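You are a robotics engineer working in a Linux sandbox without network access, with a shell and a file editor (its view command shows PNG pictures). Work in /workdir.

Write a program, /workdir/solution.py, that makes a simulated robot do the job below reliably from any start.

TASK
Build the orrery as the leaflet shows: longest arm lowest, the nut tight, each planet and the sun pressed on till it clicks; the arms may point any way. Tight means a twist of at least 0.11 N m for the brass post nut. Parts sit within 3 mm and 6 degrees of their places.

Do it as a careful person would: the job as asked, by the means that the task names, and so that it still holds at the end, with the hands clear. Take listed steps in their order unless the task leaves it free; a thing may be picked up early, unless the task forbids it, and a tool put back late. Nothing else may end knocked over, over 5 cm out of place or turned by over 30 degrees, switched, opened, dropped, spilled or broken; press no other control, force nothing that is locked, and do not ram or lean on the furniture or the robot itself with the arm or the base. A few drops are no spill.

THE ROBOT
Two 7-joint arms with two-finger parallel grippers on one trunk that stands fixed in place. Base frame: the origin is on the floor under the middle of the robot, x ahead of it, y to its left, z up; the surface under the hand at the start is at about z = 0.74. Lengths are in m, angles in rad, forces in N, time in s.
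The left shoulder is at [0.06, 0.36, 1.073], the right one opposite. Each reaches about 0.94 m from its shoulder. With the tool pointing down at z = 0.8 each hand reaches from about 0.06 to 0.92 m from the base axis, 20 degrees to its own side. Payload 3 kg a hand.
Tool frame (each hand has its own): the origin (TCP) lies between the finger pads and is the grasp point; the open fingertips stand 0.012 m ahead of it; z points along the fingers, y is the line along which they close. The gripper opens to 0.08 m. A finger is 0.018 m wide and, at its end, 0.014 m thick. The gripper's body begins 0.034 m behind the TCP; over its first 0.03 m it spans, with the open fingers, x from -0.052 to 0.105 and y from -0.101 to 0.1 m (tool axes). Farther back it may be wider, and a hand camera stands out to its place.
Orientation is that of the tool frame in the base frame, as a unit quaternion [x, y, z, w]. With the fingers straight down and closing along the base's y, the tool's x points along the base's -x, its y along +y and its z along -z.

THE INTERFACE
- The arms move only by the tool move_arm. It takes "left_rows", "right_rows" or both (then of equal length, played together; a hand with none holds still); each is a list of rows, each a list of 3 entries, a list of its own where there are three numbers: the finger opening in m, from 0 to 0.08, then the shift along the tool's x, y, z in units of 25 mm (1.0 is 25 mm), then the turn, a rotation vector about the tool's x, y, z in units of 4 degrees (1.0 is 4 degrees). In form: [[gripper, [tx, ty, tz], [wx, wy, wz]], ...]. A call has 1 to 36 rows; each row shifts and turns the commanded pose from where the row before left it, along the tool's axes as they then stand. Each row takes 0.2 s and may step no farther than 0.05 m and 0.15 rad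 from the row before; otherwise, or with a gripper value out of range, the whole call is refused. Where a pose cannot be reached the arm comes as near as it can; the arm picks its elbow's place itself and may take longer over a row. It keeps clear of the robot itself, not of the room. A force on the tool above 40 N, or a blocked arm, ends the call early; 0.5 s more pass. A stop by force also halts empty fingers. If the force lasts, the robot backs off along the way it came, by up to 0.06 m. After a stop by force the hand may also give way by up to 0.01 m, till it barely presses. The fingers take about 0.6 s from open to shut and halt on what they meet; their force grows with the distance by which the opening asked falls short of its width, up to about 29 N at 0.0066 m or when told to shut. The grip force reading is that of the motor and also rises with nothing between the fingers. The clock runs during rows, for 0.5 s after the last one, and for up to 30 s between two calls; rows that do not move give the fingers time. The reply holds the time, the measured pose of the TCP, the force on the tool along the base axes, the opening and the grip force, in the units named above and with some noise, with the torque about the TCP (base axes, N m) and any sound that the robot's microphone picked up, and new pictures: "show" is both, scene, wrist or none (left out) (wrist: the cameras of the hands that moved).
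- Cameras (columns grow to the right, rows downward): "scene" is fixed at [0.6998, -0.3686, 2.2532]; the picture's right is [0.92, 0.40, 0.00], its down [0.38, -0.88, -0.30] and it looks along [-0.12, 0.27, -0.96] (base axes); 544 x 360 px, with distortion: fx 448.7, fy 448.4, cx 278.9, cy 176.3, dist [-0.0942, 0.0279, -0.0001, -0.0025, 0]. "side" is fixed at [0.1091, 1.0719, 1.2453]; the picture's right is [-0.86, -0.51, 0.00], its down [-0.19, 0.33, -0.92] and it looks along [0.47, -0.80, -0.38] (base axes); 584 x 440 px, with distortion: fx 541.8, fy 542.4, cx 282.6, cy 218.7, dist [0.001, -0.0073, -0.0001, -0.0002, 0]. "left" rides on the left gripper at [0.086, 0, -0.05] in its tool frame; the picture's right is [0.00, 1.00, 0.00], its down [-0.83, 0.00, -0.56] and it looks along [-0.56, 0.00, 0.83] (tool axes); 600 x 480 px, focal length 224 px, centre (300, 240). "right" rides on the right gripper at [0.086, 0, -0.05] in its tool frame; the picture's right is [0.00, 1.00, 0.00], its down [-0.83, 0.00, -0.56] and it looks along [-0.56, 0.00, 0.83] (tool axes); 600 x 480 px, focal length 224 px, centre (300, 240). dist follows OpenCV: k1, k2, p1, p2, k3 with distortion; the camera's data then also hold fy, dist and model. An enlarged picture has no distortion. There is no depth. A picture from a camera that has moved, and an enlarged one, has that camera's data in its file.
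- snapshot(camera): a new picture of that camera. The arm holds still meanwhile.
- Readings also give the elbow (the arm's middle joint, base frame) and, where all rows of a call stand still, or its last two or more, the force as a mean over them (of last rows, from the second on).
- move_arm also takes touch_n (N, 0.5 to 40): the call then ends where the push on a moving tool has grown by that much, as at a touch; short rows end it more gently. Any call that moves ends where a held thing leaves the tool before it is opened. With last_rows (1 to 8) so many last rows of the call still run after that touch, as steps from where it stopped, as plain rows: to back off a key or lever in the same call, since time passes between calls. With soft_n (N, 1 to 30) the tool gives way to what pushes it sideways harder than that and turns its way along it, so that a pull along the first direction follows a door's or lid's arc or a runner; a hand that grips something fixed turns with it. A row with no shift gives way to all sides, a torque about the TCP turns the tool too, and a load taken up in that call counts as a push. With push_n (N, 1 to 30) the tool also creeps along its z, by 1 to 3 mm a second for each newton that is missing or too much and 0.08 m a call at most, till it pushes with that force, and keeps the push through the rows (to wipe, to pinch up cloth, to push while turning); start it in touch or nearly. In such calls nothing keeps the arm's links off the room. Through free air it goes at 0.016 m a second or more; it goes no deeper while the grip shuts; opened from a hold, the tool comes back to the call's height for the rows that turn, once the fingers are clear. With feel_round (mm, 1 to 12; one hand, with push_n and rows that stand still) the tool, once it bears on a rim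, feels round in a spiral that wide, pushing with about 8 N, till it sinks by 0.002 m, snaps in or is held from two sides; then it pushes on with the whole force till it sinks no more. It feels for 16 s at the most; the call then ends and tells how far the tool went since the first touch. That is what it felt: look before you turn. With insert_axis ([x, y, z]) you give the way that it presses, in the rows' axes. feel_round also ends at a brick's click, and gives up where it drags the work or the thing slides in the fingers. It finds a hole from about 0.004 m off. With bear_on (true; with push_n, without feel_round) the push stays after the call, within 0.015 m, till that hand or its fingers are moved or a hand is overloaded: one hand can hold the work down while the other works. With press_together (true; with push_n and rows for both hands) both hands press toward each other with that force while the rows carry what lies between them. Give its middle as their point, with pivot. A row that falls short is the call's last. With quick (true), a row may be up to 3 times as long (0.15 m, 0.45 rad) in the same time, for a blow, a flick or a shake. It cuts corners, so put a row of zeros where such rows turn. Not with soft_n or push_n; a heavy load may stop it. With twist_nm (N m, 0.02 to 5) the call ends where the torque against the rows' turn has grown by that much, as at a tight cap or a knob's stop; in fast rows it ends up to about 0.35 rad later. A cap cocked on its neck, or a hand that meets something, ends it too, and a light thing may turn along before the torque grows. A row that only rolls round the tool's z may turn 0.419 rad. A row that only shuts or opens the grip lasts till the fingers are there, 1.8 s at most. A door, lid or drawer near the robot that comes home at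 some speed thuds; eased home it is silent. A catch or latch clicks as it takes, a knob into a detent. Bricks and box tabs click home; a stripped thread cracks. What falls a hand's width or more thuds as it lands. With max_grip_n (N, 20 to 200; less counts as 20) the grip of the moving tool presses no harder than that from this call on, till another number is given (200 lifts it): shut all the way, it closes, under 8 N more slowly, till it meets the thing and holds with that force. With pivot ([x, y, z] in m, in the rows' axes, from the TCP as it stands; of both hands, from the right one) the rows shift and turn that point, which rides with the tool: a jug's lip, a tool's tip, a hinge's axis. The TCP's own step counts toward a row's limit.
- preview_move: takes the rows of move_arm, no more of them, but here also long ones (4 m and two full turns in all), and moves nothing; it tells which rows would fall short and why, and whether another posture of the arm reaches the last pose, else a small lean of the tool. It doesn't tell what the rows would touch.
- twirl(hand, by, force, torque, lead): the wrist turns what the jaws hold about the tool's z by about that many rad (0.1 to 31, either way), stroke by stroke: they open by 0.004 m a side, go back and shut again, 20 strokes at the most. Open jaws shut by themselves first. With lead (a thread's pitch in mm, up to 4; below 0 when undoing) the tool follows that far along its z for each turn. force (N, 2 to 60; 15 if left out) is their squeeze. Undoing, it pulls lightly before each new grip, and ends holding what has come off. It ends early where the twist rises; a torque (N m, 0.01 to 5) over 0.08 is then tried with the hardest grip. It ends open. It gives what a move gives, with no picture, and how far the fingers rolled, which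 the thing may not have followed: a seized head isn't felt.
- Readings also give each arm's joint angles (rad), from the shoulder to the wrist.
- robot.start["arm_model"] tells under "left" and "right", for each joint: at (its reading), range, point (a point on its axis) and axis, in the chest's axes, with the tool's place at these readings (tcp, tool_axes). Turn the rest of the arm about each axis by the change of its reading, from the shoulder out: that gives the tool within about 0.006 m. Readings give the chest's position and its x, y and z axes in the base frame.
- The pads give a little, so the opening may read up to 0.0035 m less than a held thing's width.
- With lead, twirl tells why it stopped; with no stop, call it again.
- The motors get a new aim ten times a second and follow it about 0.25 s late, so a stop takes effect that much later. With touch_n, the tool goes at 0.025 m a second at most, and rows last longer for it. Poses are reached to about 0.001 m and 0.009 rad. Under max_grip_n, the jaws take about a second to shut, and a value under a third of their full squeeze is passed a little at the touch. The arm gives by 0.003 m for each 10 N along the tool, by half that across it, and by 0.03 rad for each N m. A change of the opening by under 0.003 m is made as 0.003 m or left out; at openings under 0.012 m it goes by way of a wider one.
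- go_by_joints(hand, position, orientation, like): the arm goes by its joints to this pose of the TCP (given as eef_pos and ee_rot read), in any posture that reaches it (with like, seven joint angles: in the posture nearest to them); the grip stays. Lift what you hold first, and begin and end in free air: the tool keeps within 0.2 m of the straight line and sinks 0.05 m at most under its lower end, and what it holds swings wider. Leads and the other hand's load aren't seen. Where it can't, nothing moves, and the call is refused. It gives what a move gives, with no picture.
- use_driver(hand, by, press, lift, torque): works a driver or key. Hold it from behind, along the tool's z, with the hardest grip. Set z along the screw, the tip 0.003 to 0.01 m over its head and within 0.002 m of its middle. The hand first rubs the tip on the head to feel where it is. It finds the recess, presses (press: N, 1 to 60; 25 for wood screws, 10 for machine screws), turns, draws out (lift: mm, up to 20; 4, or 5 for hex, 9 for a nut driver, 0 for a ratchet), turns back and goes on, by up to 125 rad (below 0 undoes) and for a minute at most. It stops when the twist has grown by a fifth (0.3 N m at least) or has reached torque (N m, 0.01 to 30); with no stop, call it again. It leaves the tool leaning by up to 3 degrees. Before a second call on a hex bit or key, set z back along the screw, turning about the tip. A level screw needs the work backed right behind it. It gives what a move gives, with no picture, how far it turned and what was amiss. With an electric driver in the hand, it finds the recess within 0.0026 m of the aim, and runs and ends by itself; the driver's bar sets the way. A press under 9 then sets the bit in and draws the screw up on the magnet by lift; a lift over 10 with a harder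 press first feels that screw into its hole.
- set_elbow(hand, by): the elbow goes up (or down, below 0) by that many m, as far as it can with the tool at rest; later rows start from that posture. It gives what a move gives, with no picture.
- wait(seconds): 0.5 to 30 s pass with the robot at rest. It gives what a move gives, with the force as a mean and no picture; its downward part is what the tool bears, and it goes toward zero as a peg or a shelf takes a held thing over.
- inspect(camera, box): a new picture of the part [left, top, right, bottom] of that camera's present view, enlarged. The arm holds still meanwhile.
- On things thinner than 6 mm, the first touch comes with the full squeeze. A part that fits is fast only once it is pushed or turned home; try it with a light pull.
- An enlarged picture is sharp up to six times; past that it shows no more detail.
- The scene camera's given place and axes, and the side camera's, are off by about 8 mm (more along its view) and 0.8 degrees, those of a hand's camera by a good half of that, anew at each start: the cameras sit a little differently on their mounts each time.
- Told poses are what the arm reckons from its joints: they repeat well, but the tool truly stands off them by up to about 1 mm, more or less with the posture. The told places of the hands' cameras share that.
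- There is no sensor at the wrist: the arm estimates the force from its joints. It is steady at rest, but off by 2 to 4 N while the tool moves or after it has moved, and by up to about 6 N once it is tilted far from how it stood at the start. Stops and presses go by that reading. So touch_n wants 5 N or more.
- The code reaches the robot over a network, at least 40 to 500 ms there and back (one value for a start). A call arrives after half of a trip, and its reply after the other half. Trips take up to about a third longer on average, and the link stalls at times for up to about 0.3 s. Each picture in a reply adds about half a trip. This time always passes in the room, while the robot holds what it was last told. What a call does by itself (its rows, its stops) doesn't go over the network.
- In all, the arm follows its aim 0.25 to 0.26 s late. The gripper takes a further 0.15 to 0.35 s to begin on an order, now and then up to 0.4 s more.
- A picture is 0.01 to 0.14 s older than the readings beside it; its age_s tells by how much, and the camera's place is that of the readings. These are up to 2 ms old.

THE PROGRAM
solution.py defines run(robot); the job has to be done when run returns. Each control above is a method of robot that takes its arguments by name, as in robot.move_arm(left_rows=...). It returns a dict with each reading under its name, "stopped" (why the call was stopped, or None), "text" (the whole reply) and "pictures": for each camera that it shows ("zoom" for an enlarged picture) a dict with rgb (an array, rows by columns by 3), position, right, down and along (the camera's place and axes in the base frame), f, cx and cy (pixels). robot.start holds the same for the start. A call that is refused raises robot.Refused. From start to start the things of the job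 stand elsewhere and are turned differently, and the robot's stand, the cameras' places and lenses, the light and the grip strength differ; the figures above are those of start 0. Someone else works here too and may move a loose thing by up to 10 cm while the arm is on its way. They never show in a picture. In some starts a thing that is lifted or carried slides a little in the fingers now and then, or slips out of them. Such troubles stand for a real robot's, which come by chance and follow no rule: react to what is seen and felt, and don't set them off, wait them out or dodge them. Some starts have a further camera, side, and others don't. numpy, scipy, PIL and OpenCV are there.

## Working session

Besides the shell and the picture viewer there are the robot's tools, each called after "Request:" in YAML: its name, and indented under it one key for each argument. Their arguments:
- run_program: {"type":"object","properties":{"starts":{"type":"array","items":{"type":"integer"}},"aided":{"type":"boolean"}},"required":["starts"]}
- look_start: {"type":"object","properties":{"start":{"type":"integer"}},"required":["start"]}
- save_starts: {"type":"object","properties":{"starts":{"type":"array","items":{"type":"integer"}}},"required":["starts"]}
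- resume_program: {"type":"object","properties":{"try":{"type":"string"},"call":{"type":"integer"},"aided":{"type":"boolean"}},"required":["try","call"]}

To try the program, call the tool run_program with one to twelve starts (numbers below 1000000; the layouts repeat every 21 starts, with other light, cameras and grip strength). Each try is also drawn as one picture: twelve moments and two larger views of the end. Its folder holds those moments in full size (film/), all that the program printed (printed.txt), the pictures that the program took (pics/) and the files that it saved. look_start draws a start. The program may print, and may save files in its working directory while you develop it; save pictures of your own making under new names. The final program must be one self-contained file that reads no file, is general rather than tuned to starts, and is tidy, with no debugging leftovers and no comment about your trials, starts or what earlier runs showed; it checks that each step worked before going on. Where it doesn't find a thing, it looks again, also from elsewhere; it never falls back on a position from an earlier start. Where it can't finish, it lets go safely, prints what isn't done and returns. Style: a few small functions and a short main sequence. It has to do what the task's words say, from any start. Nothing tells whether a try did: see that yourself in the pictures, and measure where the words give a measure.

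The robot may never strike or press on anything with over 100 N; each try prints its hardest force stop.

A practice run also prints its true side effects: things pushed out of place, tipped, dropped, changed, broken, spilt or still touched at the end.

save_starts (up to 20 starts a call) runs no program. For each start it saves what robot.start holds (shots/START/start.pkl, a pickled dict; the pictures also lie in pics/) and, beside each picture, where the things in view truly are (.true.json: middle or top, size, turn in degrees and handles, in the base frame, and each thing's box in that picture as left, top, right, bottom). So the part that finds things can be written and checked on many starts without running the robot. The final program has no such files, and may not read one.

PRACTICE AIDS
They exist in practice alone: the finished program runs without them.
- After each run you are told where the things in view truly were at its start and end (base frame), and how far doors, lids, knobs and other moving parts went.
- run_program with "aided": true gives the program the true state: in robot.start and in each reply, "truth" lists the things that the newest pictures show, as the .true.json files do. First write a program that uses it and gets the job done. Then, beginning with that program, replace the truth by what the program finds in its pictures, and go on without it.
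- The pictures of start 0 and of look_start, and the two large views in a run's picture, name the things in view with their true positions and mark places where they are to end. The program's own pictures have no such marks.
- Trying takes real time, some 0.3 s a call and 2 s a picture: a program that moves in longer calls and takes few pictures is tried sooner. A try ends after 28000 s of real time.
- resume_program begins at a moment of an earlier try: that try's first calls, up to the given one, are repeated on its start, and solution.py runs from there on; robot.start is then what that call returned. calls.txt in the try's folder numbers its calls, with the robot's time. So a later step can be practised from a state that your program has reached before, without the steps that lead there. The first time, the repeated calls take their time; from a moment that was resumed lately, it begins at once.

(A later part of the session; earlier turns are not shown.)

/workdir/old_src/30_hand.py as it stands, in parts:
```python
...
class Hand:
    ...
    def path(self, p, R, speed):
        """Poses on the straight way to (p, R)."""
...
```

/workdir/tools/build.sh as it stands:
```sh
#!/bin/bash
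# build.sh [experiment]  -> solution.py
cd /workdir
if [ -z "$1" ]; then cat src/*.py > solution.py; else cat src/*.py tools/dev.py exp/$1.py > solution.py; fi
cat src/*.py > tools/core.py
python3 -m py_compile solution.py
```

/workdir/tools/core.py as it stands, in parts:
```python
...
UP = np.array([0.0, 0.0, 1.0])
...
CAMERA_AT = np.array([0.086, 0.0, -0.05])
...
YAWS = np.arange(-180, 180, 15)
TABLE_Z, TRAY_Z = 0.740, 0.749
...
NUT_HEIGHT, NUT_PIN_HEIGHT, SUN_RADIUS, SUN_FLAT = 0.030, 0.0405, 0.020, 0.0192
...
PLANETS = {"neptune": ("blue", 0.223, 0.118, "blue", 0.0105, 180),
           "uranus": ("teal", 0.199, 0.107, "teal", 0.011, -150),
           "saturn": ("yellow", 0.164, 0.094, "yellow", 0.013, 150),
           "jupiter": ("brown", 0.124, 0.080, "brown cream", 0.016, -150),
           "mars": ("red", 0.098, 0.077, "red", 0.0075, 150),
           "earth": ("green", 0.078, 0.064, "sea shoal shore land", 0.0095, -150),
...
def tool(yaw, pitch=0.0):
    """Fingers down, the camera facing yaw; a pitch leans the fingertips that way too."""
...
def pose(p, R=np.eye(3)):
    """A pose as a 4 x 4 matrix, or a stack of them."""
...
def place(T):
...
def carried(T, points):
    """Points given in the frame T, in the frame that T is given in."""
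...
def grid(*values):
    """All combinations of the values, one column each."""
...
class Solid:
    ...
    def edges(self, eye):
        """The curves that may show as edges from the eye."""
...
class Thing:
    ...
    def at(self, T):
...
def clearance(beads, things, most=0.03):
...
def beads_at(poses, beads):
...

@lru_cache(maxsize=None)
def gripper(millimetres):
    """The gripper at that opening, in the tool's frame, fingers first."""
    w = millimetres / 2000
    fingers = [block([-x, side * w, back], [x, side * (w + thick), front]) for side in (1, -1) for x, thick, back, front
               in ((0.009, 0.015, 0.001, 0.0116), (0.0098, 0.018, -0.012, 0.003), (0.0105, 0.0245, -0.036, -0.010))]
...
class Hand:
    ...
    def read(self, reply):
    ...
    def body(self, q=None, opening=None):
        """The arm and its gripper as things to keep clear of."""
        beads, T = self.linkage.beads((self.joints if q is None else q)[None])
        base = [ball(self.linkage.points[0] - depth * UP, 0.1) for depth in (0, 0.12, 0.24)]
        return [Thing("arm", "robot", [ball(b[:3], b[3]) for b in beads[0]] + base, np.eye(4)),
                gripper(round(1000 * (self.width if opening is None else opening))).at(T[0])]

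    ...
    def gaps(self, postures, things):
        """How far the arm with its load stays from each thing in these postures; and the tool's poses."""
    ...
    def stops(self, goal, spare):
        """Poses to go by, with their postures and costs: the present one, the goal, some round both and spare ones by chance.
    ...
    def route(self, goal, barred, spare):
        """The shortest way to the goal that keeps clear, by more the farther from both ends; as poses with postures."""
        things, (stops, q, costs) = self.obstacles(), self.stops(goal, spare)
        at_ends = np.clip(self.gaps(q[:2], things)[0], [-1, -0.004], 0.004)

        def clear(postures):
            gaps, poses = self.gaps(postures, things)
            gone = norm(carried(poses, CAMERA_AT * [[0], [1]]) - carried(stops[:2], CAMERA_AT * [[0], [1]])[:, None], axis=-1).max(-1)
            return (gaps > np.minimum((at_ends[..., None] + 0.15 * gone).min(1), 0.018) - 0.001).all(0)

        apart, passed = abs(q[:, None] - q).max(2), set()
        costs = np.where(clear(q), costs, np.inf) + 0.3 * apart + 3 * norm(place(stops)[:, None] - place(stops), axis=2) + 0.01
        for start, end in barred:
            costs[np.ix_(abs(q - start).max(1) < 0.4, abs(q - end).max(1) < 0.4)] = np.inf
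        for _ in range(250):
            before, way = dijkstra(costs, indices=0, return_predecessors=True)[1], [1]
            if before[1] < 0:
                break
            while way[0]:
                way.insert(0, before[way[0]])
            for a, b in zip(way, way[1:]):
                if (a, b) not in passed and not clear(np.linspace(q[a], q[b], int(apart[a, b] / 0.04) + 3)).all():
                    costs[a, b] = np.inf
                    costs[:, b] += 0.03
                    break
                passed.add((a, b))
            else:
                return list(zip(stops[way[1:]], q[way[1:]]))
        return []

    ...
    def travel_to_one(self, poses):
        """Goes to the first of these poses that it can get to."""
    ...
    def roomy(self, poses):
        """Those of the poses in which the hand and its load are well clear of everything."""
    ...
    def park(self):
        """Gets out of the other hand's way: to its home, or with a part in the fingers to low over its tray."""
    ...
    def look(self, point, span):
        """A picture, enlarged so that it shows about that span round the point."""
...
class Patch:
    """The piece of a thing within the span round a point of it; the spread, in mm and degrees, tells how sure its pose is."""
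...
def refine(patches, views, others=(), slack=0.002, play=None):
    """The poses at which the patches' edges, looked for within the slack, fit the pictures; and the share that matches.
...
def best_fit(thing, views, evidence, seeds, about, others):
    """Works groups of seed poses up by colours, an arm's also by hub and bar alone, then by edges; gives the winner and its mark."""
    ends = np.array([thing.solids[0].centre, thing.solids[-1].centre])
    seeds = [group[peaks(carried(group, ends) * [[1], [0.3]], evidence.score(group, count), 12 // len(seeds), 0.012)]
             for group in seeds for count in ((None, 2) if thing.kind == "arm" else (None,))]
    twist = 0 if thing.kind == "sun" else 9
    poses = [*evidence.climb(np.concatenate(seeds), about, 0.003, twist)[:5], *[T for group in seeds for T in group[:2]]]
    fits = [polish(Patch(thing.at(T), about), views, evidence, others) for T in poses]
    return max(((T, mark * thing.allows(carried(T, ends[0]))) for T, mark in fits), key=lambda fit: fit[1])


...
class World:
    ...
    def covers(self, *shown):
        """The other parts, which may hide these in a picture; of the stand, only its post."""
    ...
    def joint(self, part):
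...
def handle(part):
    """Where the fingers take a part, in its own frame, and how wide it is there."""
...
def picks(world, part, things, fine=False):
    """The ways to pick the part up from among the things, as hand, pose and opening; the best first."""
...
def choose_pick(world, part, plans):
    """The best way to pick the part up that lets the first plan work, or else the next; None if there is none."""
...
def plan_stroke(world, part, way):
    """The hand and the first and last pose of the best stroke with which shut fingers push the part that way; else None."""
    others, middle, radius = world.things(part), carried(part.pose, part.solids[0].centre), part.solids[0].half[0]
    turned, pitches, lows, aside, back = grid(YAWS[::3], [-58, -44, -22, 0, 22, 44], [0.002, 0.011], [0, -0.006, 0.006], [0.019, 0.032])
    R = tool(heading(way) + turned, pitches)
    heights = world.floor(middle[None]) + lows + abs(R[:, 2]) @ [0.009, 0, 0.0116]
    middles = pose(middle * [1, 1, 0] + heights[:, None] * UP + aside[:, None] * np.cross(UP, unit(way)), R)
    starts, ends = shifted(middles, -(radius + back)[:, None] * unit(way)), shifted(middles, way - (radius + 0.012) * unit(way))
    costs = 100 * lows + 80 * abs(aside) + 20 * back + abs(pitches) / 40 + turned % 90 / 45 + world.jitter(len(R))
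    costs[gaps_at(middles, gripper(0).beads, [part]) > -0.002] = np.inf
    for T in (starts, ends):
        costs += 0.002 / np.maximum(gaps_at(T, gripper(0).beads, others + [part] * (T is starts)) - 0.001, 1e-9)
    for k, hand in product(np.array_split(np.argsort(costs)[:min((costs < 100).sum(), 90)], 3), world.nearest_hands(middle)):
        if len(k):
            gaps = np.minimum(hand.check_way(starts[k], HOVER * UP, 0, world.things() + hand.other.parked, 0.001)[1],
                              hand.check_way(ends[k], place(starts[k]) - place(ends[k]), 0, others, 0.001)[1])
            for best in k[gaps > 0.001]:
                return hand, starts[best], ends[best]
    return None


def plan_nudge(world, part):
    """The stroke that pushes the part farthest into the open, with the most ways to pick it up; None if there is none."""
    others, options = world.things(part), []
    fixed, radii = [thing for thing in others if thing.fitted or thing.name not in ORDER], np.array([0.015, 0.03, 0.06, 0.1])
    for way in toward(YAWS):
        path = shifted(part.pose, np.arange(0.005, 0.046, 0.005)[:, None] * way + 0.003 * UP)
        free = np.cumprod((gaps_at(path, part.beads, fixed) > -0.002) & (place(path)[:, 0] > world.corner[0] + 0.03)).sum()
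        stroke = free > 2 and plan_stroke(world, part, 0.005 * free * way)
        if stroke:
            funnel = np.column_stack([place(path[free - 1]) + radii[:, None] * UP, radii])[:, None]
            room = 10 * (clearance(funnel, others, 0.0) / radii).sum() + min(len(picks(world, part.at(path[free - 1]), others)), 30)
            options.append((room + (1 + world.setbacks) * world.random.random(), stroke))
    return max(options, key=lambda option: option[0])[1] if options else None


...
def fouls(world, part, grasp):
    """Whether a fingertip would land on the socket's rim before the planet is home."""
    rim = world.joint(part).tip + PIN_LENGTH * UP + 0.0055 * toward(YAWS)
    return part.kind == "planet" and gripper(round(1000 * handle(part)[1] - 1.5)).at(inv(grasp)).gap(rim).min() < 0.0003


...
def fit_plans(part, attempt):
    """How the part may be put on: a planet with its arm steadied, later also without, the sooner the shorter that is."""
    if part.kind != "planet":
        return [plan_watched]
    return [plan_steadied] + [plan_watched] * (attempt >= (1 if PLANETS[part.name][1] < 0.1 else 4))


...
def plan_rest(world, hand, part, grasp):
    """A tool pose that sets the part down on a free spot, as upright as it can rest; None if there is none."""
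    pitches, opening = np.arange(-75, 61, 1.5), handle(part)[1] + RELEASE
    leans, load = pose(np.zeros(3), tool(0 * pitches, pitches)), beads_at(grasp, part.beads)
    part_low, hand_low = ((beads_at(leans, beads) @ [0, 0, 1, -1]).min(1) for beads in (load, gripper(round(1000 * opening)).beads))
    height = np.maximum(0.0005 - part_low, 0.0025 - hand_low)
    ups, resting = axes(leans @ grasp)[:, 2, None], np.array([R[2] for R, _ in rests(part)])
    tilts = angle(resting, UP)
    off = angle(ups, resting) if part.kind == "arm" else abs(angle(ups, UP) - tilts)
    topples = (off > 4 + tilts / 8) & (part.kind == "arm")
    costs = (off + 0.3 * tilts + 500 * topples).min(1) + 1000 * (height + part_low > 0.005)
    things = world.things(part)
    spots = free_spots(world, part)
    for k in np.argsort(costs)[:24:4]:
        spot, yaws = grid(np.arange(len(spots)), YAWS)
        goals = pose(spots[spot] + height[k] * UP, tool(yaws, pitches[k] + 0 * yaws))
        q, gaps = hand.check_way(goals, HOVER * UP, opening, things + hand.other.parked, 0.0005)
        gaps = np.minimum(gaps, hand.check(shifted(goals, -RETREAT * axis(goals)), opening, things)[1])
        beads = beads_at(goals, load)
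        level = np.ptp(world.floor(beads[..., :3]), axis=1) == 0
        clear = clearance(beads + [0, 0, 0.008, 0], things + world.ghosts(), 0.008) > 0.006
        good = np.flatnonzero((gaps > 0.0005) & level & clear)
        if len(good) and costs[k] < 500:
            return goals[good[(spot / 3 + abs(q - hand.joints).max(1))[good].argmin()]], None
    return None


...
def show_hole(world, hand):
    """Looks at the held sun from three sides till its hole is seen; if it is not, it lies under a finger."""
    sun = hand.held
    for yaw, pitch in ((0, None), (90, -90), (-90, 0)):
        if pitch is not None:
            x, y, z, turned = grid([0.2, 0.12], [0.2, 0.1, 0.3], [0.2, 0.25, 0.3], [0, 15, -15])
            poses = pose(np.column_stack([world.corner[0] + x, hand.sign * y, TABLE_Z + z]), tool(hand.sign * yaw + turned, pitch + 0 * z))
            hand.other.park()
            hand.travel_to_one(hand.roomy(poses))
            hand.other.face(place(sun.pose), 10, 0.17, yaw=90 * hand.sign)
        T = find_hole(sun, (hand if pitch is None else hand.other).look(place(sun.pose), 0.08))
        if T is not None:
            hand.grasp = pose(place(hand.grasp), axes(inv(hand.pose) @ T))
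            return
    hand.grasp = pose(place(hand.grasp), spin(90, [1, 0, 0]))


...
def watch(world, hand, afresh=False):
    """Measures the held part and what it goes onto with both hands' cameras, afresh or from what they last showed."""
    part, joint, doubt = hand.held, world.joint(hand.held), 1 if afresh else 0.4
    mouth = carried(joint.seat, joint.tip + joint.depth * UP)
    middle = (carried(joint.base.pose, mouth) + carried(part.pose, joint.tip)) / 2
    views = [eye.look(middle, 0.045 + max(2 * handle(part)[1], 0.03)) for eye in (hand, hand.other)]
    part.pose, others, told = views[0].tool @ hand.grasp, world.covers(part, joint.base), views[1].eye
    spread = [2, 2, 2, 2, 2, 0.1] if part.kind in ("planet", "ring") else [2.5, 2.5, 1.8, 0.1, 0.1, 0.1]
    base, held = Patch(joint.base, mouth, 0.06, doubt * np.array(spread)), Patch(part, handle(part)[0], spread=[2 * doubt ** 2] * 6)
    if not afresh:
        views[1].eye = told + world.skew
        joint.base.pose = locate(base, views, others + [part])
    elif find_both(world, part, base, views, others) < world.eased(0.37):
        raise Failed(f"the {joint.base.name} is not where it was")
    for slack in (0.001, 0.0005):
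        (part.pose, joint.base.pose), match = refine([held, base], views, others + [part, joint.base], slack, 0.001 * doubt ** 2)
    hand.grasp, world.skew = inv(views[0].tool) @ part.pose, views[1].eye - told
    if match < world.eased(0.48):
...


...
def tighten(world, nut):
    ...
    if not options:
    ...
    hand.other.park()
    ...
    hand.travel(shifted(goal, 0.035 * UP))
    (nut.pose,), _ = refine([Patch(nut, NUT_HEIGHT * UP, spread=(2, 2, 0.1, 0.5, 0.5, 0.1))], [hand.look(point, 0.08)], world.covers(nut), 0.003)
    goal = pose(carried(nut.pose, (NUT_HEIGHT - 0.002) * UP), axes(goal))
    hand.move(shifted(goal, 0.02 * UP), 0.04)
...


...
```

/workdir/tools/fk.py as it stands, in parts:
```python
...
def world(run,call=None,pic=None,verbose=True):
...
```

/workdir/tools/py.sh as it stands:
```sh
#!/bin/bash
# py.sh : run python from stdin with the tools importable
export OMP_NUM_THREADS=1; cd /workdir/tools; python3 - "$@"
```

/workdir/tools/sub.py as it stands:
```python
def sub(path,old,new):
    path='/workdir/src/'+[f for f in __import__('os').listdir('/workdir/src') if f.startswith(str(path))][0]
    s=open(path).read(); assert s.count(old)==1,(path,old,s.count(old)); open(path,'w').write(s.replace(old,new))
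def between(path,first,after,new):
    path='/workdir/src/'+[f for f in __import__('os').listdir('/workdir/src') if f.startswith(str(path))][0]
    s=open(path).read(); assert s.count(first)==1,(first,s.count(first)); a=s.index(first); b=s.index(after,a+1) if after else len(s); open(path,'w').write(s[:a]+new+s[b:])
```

```bash
cd /workdir && tools/py.sh <<'E'
from sub import *
sub(30,'''            gone = norm(carried(poses, CAMERA_AT * [[0], [1]]) - carried(stops[:2], CAMERA_AT * [[0], [1]])[:, None], axis=-1).max(-1)
''','''            gone = norm(carried(poses, marks) - carried(stops[:2], marks)[:, None], axis=-1).max(-1)
''')
sub(30,'''        at_ends = np.clip(self.gaps(q[:2], things)[0], [-1, -0.004], 0.004)
''','''        at_ends, marks = np.clip(self.gaps(q[:2], things)[0], [-1, -0.004], 0.004), CAMERA_AT * [[0], [1]]
''')
sub(45,"Works groups of seed poses up by colours, an arm's also by hub and bar alone, then by edges; gives the winner and its mark.","The winner and its mark, of seed poses worked up by colours, an arm's also by hub and bar alone, then by edges.")
sub(60,'''    turned, pitches, lows, aside, back = grid(YAWS[::3], [-58, -44, -22, 0, 22, 44], [0.002, 0.011], [0, -0.006, 0.006], [0.019, 0.032])
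''','''    turned, pitches, lows, aside, back = grid(YAWS[::3], [-58, -44, -22, 0, 22, 44], [0.002, 0.011],
                                              [0, -0.006, 0.006], [0.019, 0.032])
''')
sub(60,'''            room = 10 * (clearance(funnel, others, 0.0) / radii).sum() + min(len(picks(world, part.at(path[free - 1]), others)), 30)
            options.append((room + (1 + world.setbacks) * world.random.random(), stroke))
''','''            room, ways = (clearance(funnel, others, 0.0) / radii).sum(), picks(world, part.at(path[free - 1]), others)
            options.append((10 * room + min(len(ways), 30) + (1 + world.setbacks) * world.random.random(), stroke))
''')
sub(60,'''    part_low, hand_low = ((beads_at(leans, beads) @ [0, 0, 1, -1]).min(1) for beads in (load, gripper(round(1000 * opening)).beads))
''','''    part_low, hand_low = ((beads_at(leans, beads) @ [0, 0, 1, -1]).min(1) for beads in (load, gripper(opening).beads))
''')
sub(70,'''            poses = pose(np.column_stack([world.corner[0] + x, hand.sign * y, TABLE_Z + z]), tool(hand.sign * yaw + turned, pitch + 0 * z))
            hand.other.park()
            hand.travel_to_one(hand.roomy(poses))
''','''            spots = np.column_stack([world.corner[0] + x, hand.sign * y, TABLE_Z + z])
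            hand.other.park()
            hand.travel_to_one(hand.roomy(pose(spots, tool(hand.sign * yaw + turned, pitch + 0 * z))))
''')
sub(70,'''    base, held = Patch(joint.base, mouth, 0.06, doubt * np.array(spread)), Patch(part, handle(part)[0], spread=[2 * doubt ** 2] * 6)
''','''    base = Patch(joint.base, mouth, 0.06, doubt * np.array(spread))
    held = Patch(part, handle(part)[0], spread=[2 * doubt ** 2] * 6)
''')
sub(70,'''    (nut.pose,), _ = refine([Patch(nut, NUT_HEIGHT * UP, spread=(2, 2, 0.1, 0.5, 0.5, 0.1))], [hand.look(point, 0.08)], world.covers(nut), 0.003)
''','''    top = Patch(nut, NUT_HEIGHT * UP, spread=(2, 2, 0.1, 0.5, 0.5, 0.1))
    (nut.pose,), _ = refine([top], [hand.look(point, 0.08)], world.covers(nut), 0.003)
''')
# gripper() takes metres
sub(15,'''@lru_cache(maxsize=None)
def gripper(millimetres):
    """The gripper at that opening, in the tool's frame, fingers first."""
    w = millimetres / 2000
''','''def gripper(opening):
    """The gripper at that opening, in the tool's frame, fingers first."""
    return make_gripper(round(1000 * opening) / 2000)


@lru_cache(maxsize=None)
def make_gripper(w):
''')
import re,glob
for p in glob.glob('/workdir/src/*.py'):
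    s=open(p).read(); t=s.replace('gripper(round(1000 * handle(part)[1] - 1.5))','gripper(handle(part)[1] - 0.0015)').replace('gripper(round(1000 * (self.width if opening is None else opening)))','gripper(self.width if opening is None else opening)')
    t=re.sub(r'(?<!make_)gripper\(round\(1000 \* ([\w.]+)\)\)',r'gripper(\1)',t)
    if t!=s: open(p,'w').write(t)
sub(60,'''    return [plan_steadied] + [plan_watched] * (attempt >= (1 if PLANETS[part.name][1] < 0.1 else 4))
''','''    length = PLANETS[part.name][1]
    return [plan_steadied] + [plan_watched] * (attempt >= (0 if length < 0.05 else 1 if length < 0.1 else 4))
''')
E
grep -n "gripper(" src/*.py | cut -c1-140 | grep "1000\|round"; grep -ln "gripper(" tools/*.py | grep -v core; tools/build.sh >/dev/null; tools/py.sh <<'E'
from fk import *
for run in ('64_62','64_65','64_70','64_61','64_48','64_63'):
    w0=world(run,verbose=False)
    call=[c for c,s in sorted(w0.d['states'].items()) if s['parts']['venus'][1]][0]; w=world(run,call,verbose=False); p=w.parts['mercury']; out=[]
    for plan in fit_plans(p,0):
        c=choose_pick(w,p,[plan]); out.append(c and c[0].side)
    print(run,np.round(place(p.pose),2),out,flush=True)
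E
```

```text
src/15_things.py:198:    return make_gripper(round(1000 * opening) / 2000)
src/60_planning.py:147:        gaps = gaps_at(world.round_post(backs) @ middle, gripper(0).beads, pushed)
src/60_planning.py:150:        beside = gaps_at(world.round_post(touch)[None] @ middle, gripper(0).beads, rest)[0]
tools/head2.py
tools/t3.py
64_62 [0.56 0.28 0.75] [None, 'left']
64_65 [0.54 0.5  0.76] [None, 'left']
64_70 [0.77 0.51 0.75] [None, 'left']
64_61 [0.51 0.21 0.74] [None, 'left']
64_48 [0.32 0.44 0.75] [None, None]
64_63 [0.69 0.35 0.75] [None, 'left']
```

```bash
cd /workdir && ls && wc -l src/*.py && cat exp/full.py
```

```text
__pycache__
exp
old_exp
old_src
pics
runs
shots
solution.py
src
start0
tools
view
   162 src/10_geometry.py
   211 src/15_things.py
   132 src/20_view.py
   294 src/30_hand.py
    63 src/40_calib.py
   266 src/45_finding.py
   289 src/50_world.py
   285 src/60_planning.py
   379 src/70_steps.py
    80 src/90_main.py
  2161 total
def save_state(w):
    return dict(parts={n:(p.pose,p.fitted) for n,p in w.parts.items()},props=[p.pose for p in w.props],corner=w.corner,mount={h.side:h.mount for h in w.hands},cast={h.side:h.cast for h in w.hands})
def load_state(w,d):
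    for n,(T,f) in d['parts'].items(): w.parts[n].pose=None if T is None else np.array(T); w.parts[n].fitted=f
    for p,T in zip(w.props,d['props']): p.pose=None if T is None else np.array(T)
    w.corner=np.array(d['corner']); w.room=make_room(*w.corner[:2]); w.unseen=[]
    for h in w.hands: h.mount,h.cast=np.array(d['mount'][h.side]),np.array(d['cast'][h.side])
STATE=None; STEPS=ORDER; BASE=0; EACH=480
LAST={}
def spy(name,tell):
    f=globals()[name]
    def g(*a,**k):
        r=f(*a,**k); tell(r,*a,**k); return r
    globals()[name]=g
def mm(v,n=1): return np.round(1000*np.asarray(v),n)
def tell_watch(r,w,h,afresh=False):
    _,m,l=offset(w,h.held); print('miss' if not afresh else 'miss*',mm(m-w.joint(h.held).depth*UP,2),round(l,1),'w%.2f'%LAST['match'],mm(w.skew) if afresh else '')
def tell_seat(r,w,p):
    _,m,l=offset(w,p); print('seated','%.4f'%r,mm(m),round(l,1),'w%.2f'%LAST['match'])
spy('refine',lambda r,*a,**k:LAST.update(match=r[1])); spy('search',lambda r,*a,**k:LAST.update(mark=r[1]))
spy('find_both',lambda r,*a:print('base %.2f'%r)); spy('watch',tell_watch); spy('height_over_seat',tell_seat)
spy('find_held',lambda r,p,*a:print('held',round(angle(axis(r),axis(p.pose)),1),mm(place(r)-place(p.pose))))
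spy('look_closely',lambda r,w,p:print('close',p.name,r,'%.2f'%LAST['mark'],np.round(place(p.pose),3),round(angle(axis(p.pose),UP))))
spy('review',lambda r,w:print('dial',np.round(place(w.stand.pose)[:2],4),[round(heading(p.pose[:3,0])) for p in w.parts.values() if p.kind=='arm' and p.fitted]))
spy('find_hole',lambda r,*a:print('hole',r is not None)); spy('lay_down',lambda r,*a:print('LAID'))
spy('swivel',lambda r,w,a,by:print('SWIVELLED',a.name,round(by),r))
spy('nudge',lambda r,w,p:print('NUDGED',p.name))
_put_on=put_on
def put_on(w,h,goal,hold):
    if h.held.kind=='planet' and hold is None: print('SOLO')
    return _put_on(w,h,goal,hold)
#CONFIG
def go(robot):
    w=World(robot); robot.n=BASE; states={}; looks={}
    look=Hand.look
    def keep(h,point,span):
        v=look(h,point,span); looks[robot.pic]=dict(side=h.side,own=(h.joints,h.width),other=(h.other.joints,h.other.width),depth=v.f/v.scale,point=point,state=save_state(w),held=[(k.side,k.held.name,k.grasp) for k in w.hands if k.held]); return v
    Hand.look=keep
    try:
        if STATE: load_state(w,STATE)
        else: prepare(w); print('STOCK missing',[n for n,p in w.parts.items() if p.pose is None])
        for name in STEPS:
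            if w.parts[name].fitted: continue
            states[robot.n]=save_state(w); print('STEP',name,'at call',robot.n); robot.limit=robot.n+EACH+150*(name==ORDER[0])
            build(w,w.parts[name])
        states[robot.n]=save_state(w); print('DONE at call',robot.n); robot.limit=1e9; withdraw(w)
    finally:
        import resource; print('RSS',resource.getrusage(0).ru_maxrss//1024,'CPU',round(_time.process_time()))
        pickle.dump(dict(states=states,looks=looks,start={k:v for k,v in robot.start.items() if k!='pictures'},truth=robot.truth),open('log.pkl','wb'))
```

```bash
cd /workdir && cat src/90_main.py && cat tools/mk.py && cat tools/build.sh && ls runs 2>/dev/null | tail -30
```

```text
# ---------------------------------------------------------------- the job

def mount(world, hand, plans):
    """Puts the held part on, or sets it down where the next go has a better chance."""
    for _ in range(3):
        if hand.held.kind == "sun":
            show_hole(world, hand)
        plan = next(filter(None, (plan(world, hand, hand.held, hand.grasp) for plan in plans)), None)
        if not plan:
            break
        try:
            return put_on(world, hand, *plan)
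        except Failed as trouble:
            if not hand.held:
                raise
            world.note(trouble)
            review(world)
    lay_down(world, hand)


def build(world, part):
    """Goes at a part till it is seen to sit on its seat."""
    world.setbacks = misses = 0
    for attempt in range(14):
        world.setbacks, plans = max(world.setbacks, attempt - 2), fit_plans(part, attempt)
        try:
            hand = next((hand for hand in world.hands if hand.held), None)
            if hand and hand.held is not part:
                lay_down(world, hand)
            elif hand:
                mount(world, hand, plans)
            elif seated(world, part):
                part.fitted = True
                return
            else:
                if part.kind == "arm":
                    clear_site(world)
                if part.pose is None or not world.under_arms(place(part.pose)):
                    align(world)
                mount(world, fetch(world, part, plans + [plan_rest]), plans)
        except Failed as trouble:
            misses += isinstance(trouble, Missing)
            if misses > 2:
                raise
            world.note(trouble)
    raise Failed(f"the {part.name} would not go on")


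def withdraw(world):
    """Sets down what is still held and takes both hands clear."""
    for hand in world.hands:
        with suppress(Failed):
            if hand.held:
                lay_down(world, hand)
        with suppress(Failed):
            hand.park()


def prepare(world):
    """Takes stock, from other viewpoints again where something was not seen."""
    for _ in range(2):
        try:
            return take_stock(world)
        except Failed as trouble:
            world.note(trouble)
    take_stock(world)


def run(robot):
    world = World(robot)
    try:
        prepare(world)
        for name in ORDER:
            build(world, world.parts[name])
        print("The orrery is built.")
    except Exception as trouble:
        print(f"Stopped: {trouble}. Not done: {', '.join(name for name in ORDER if not world.parts[name].fitted)}.")
    withdraw(world)
"""mk.py [RUN_START CALL] [python lines...]: builds solution.py with exp/full.py, resuming from a saved state."""
import sys,os,pickle,glob,numpy as np
a=sys.argv[1:]; cfg=''
def plain(x):
    if isinstance(x,dict): return {k:plain(v) for k,v in x.items()}
    if isinstance(x,(list,tuple)): return [plain(v) for v in x]
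    return x.tolist() if isinstance(x,(np.ndarray,np.generic)) else x
if a and a[0][0].isdigit():
    r,_,s=a[0].partition('_'); d=pickle.load(open(glob.glob(f'/workdir/runs/{int(r):03d}_start{s or "*"}')[0]+'/log.pkl','rb'))
    cfg=f"STATE={plain(d['states'][int(a[1])])!r}; BASE={a[1]}\n"; a=a[2:]
open('/workdir/exp/cur.py','w').write(open('/workdir/exp/full.py').read().replace('#CONFIG',cfg+'\n'.join(a)))
os.system('/workdir/tools/build.sh cur')
#!/bin/bash
# build.sh [experiment]  -> solution.py
cd /workdir
if [ -z "$1" ]; then cat src/*.py > solution.py; else cat src/*.py tools/dev.py exp/$1.py > solution.py; fi
cat src/*.py > tools/core.py
python3 -m py_compile solution.py
056_start49
057_start14
058_start14
059_start14
060_start14
062_start21
062_start27
062_start28
062_start29
062_start34
062_start40
062_start41
062_start43
062_start44
062_start46
062_start47
062_start66
063_start41
064_start26
064_start48
064_start50
064_start55
064_start61
064_start62
064_start63
064_start64
064_start65
064_start67
064_start70
064_start87
```

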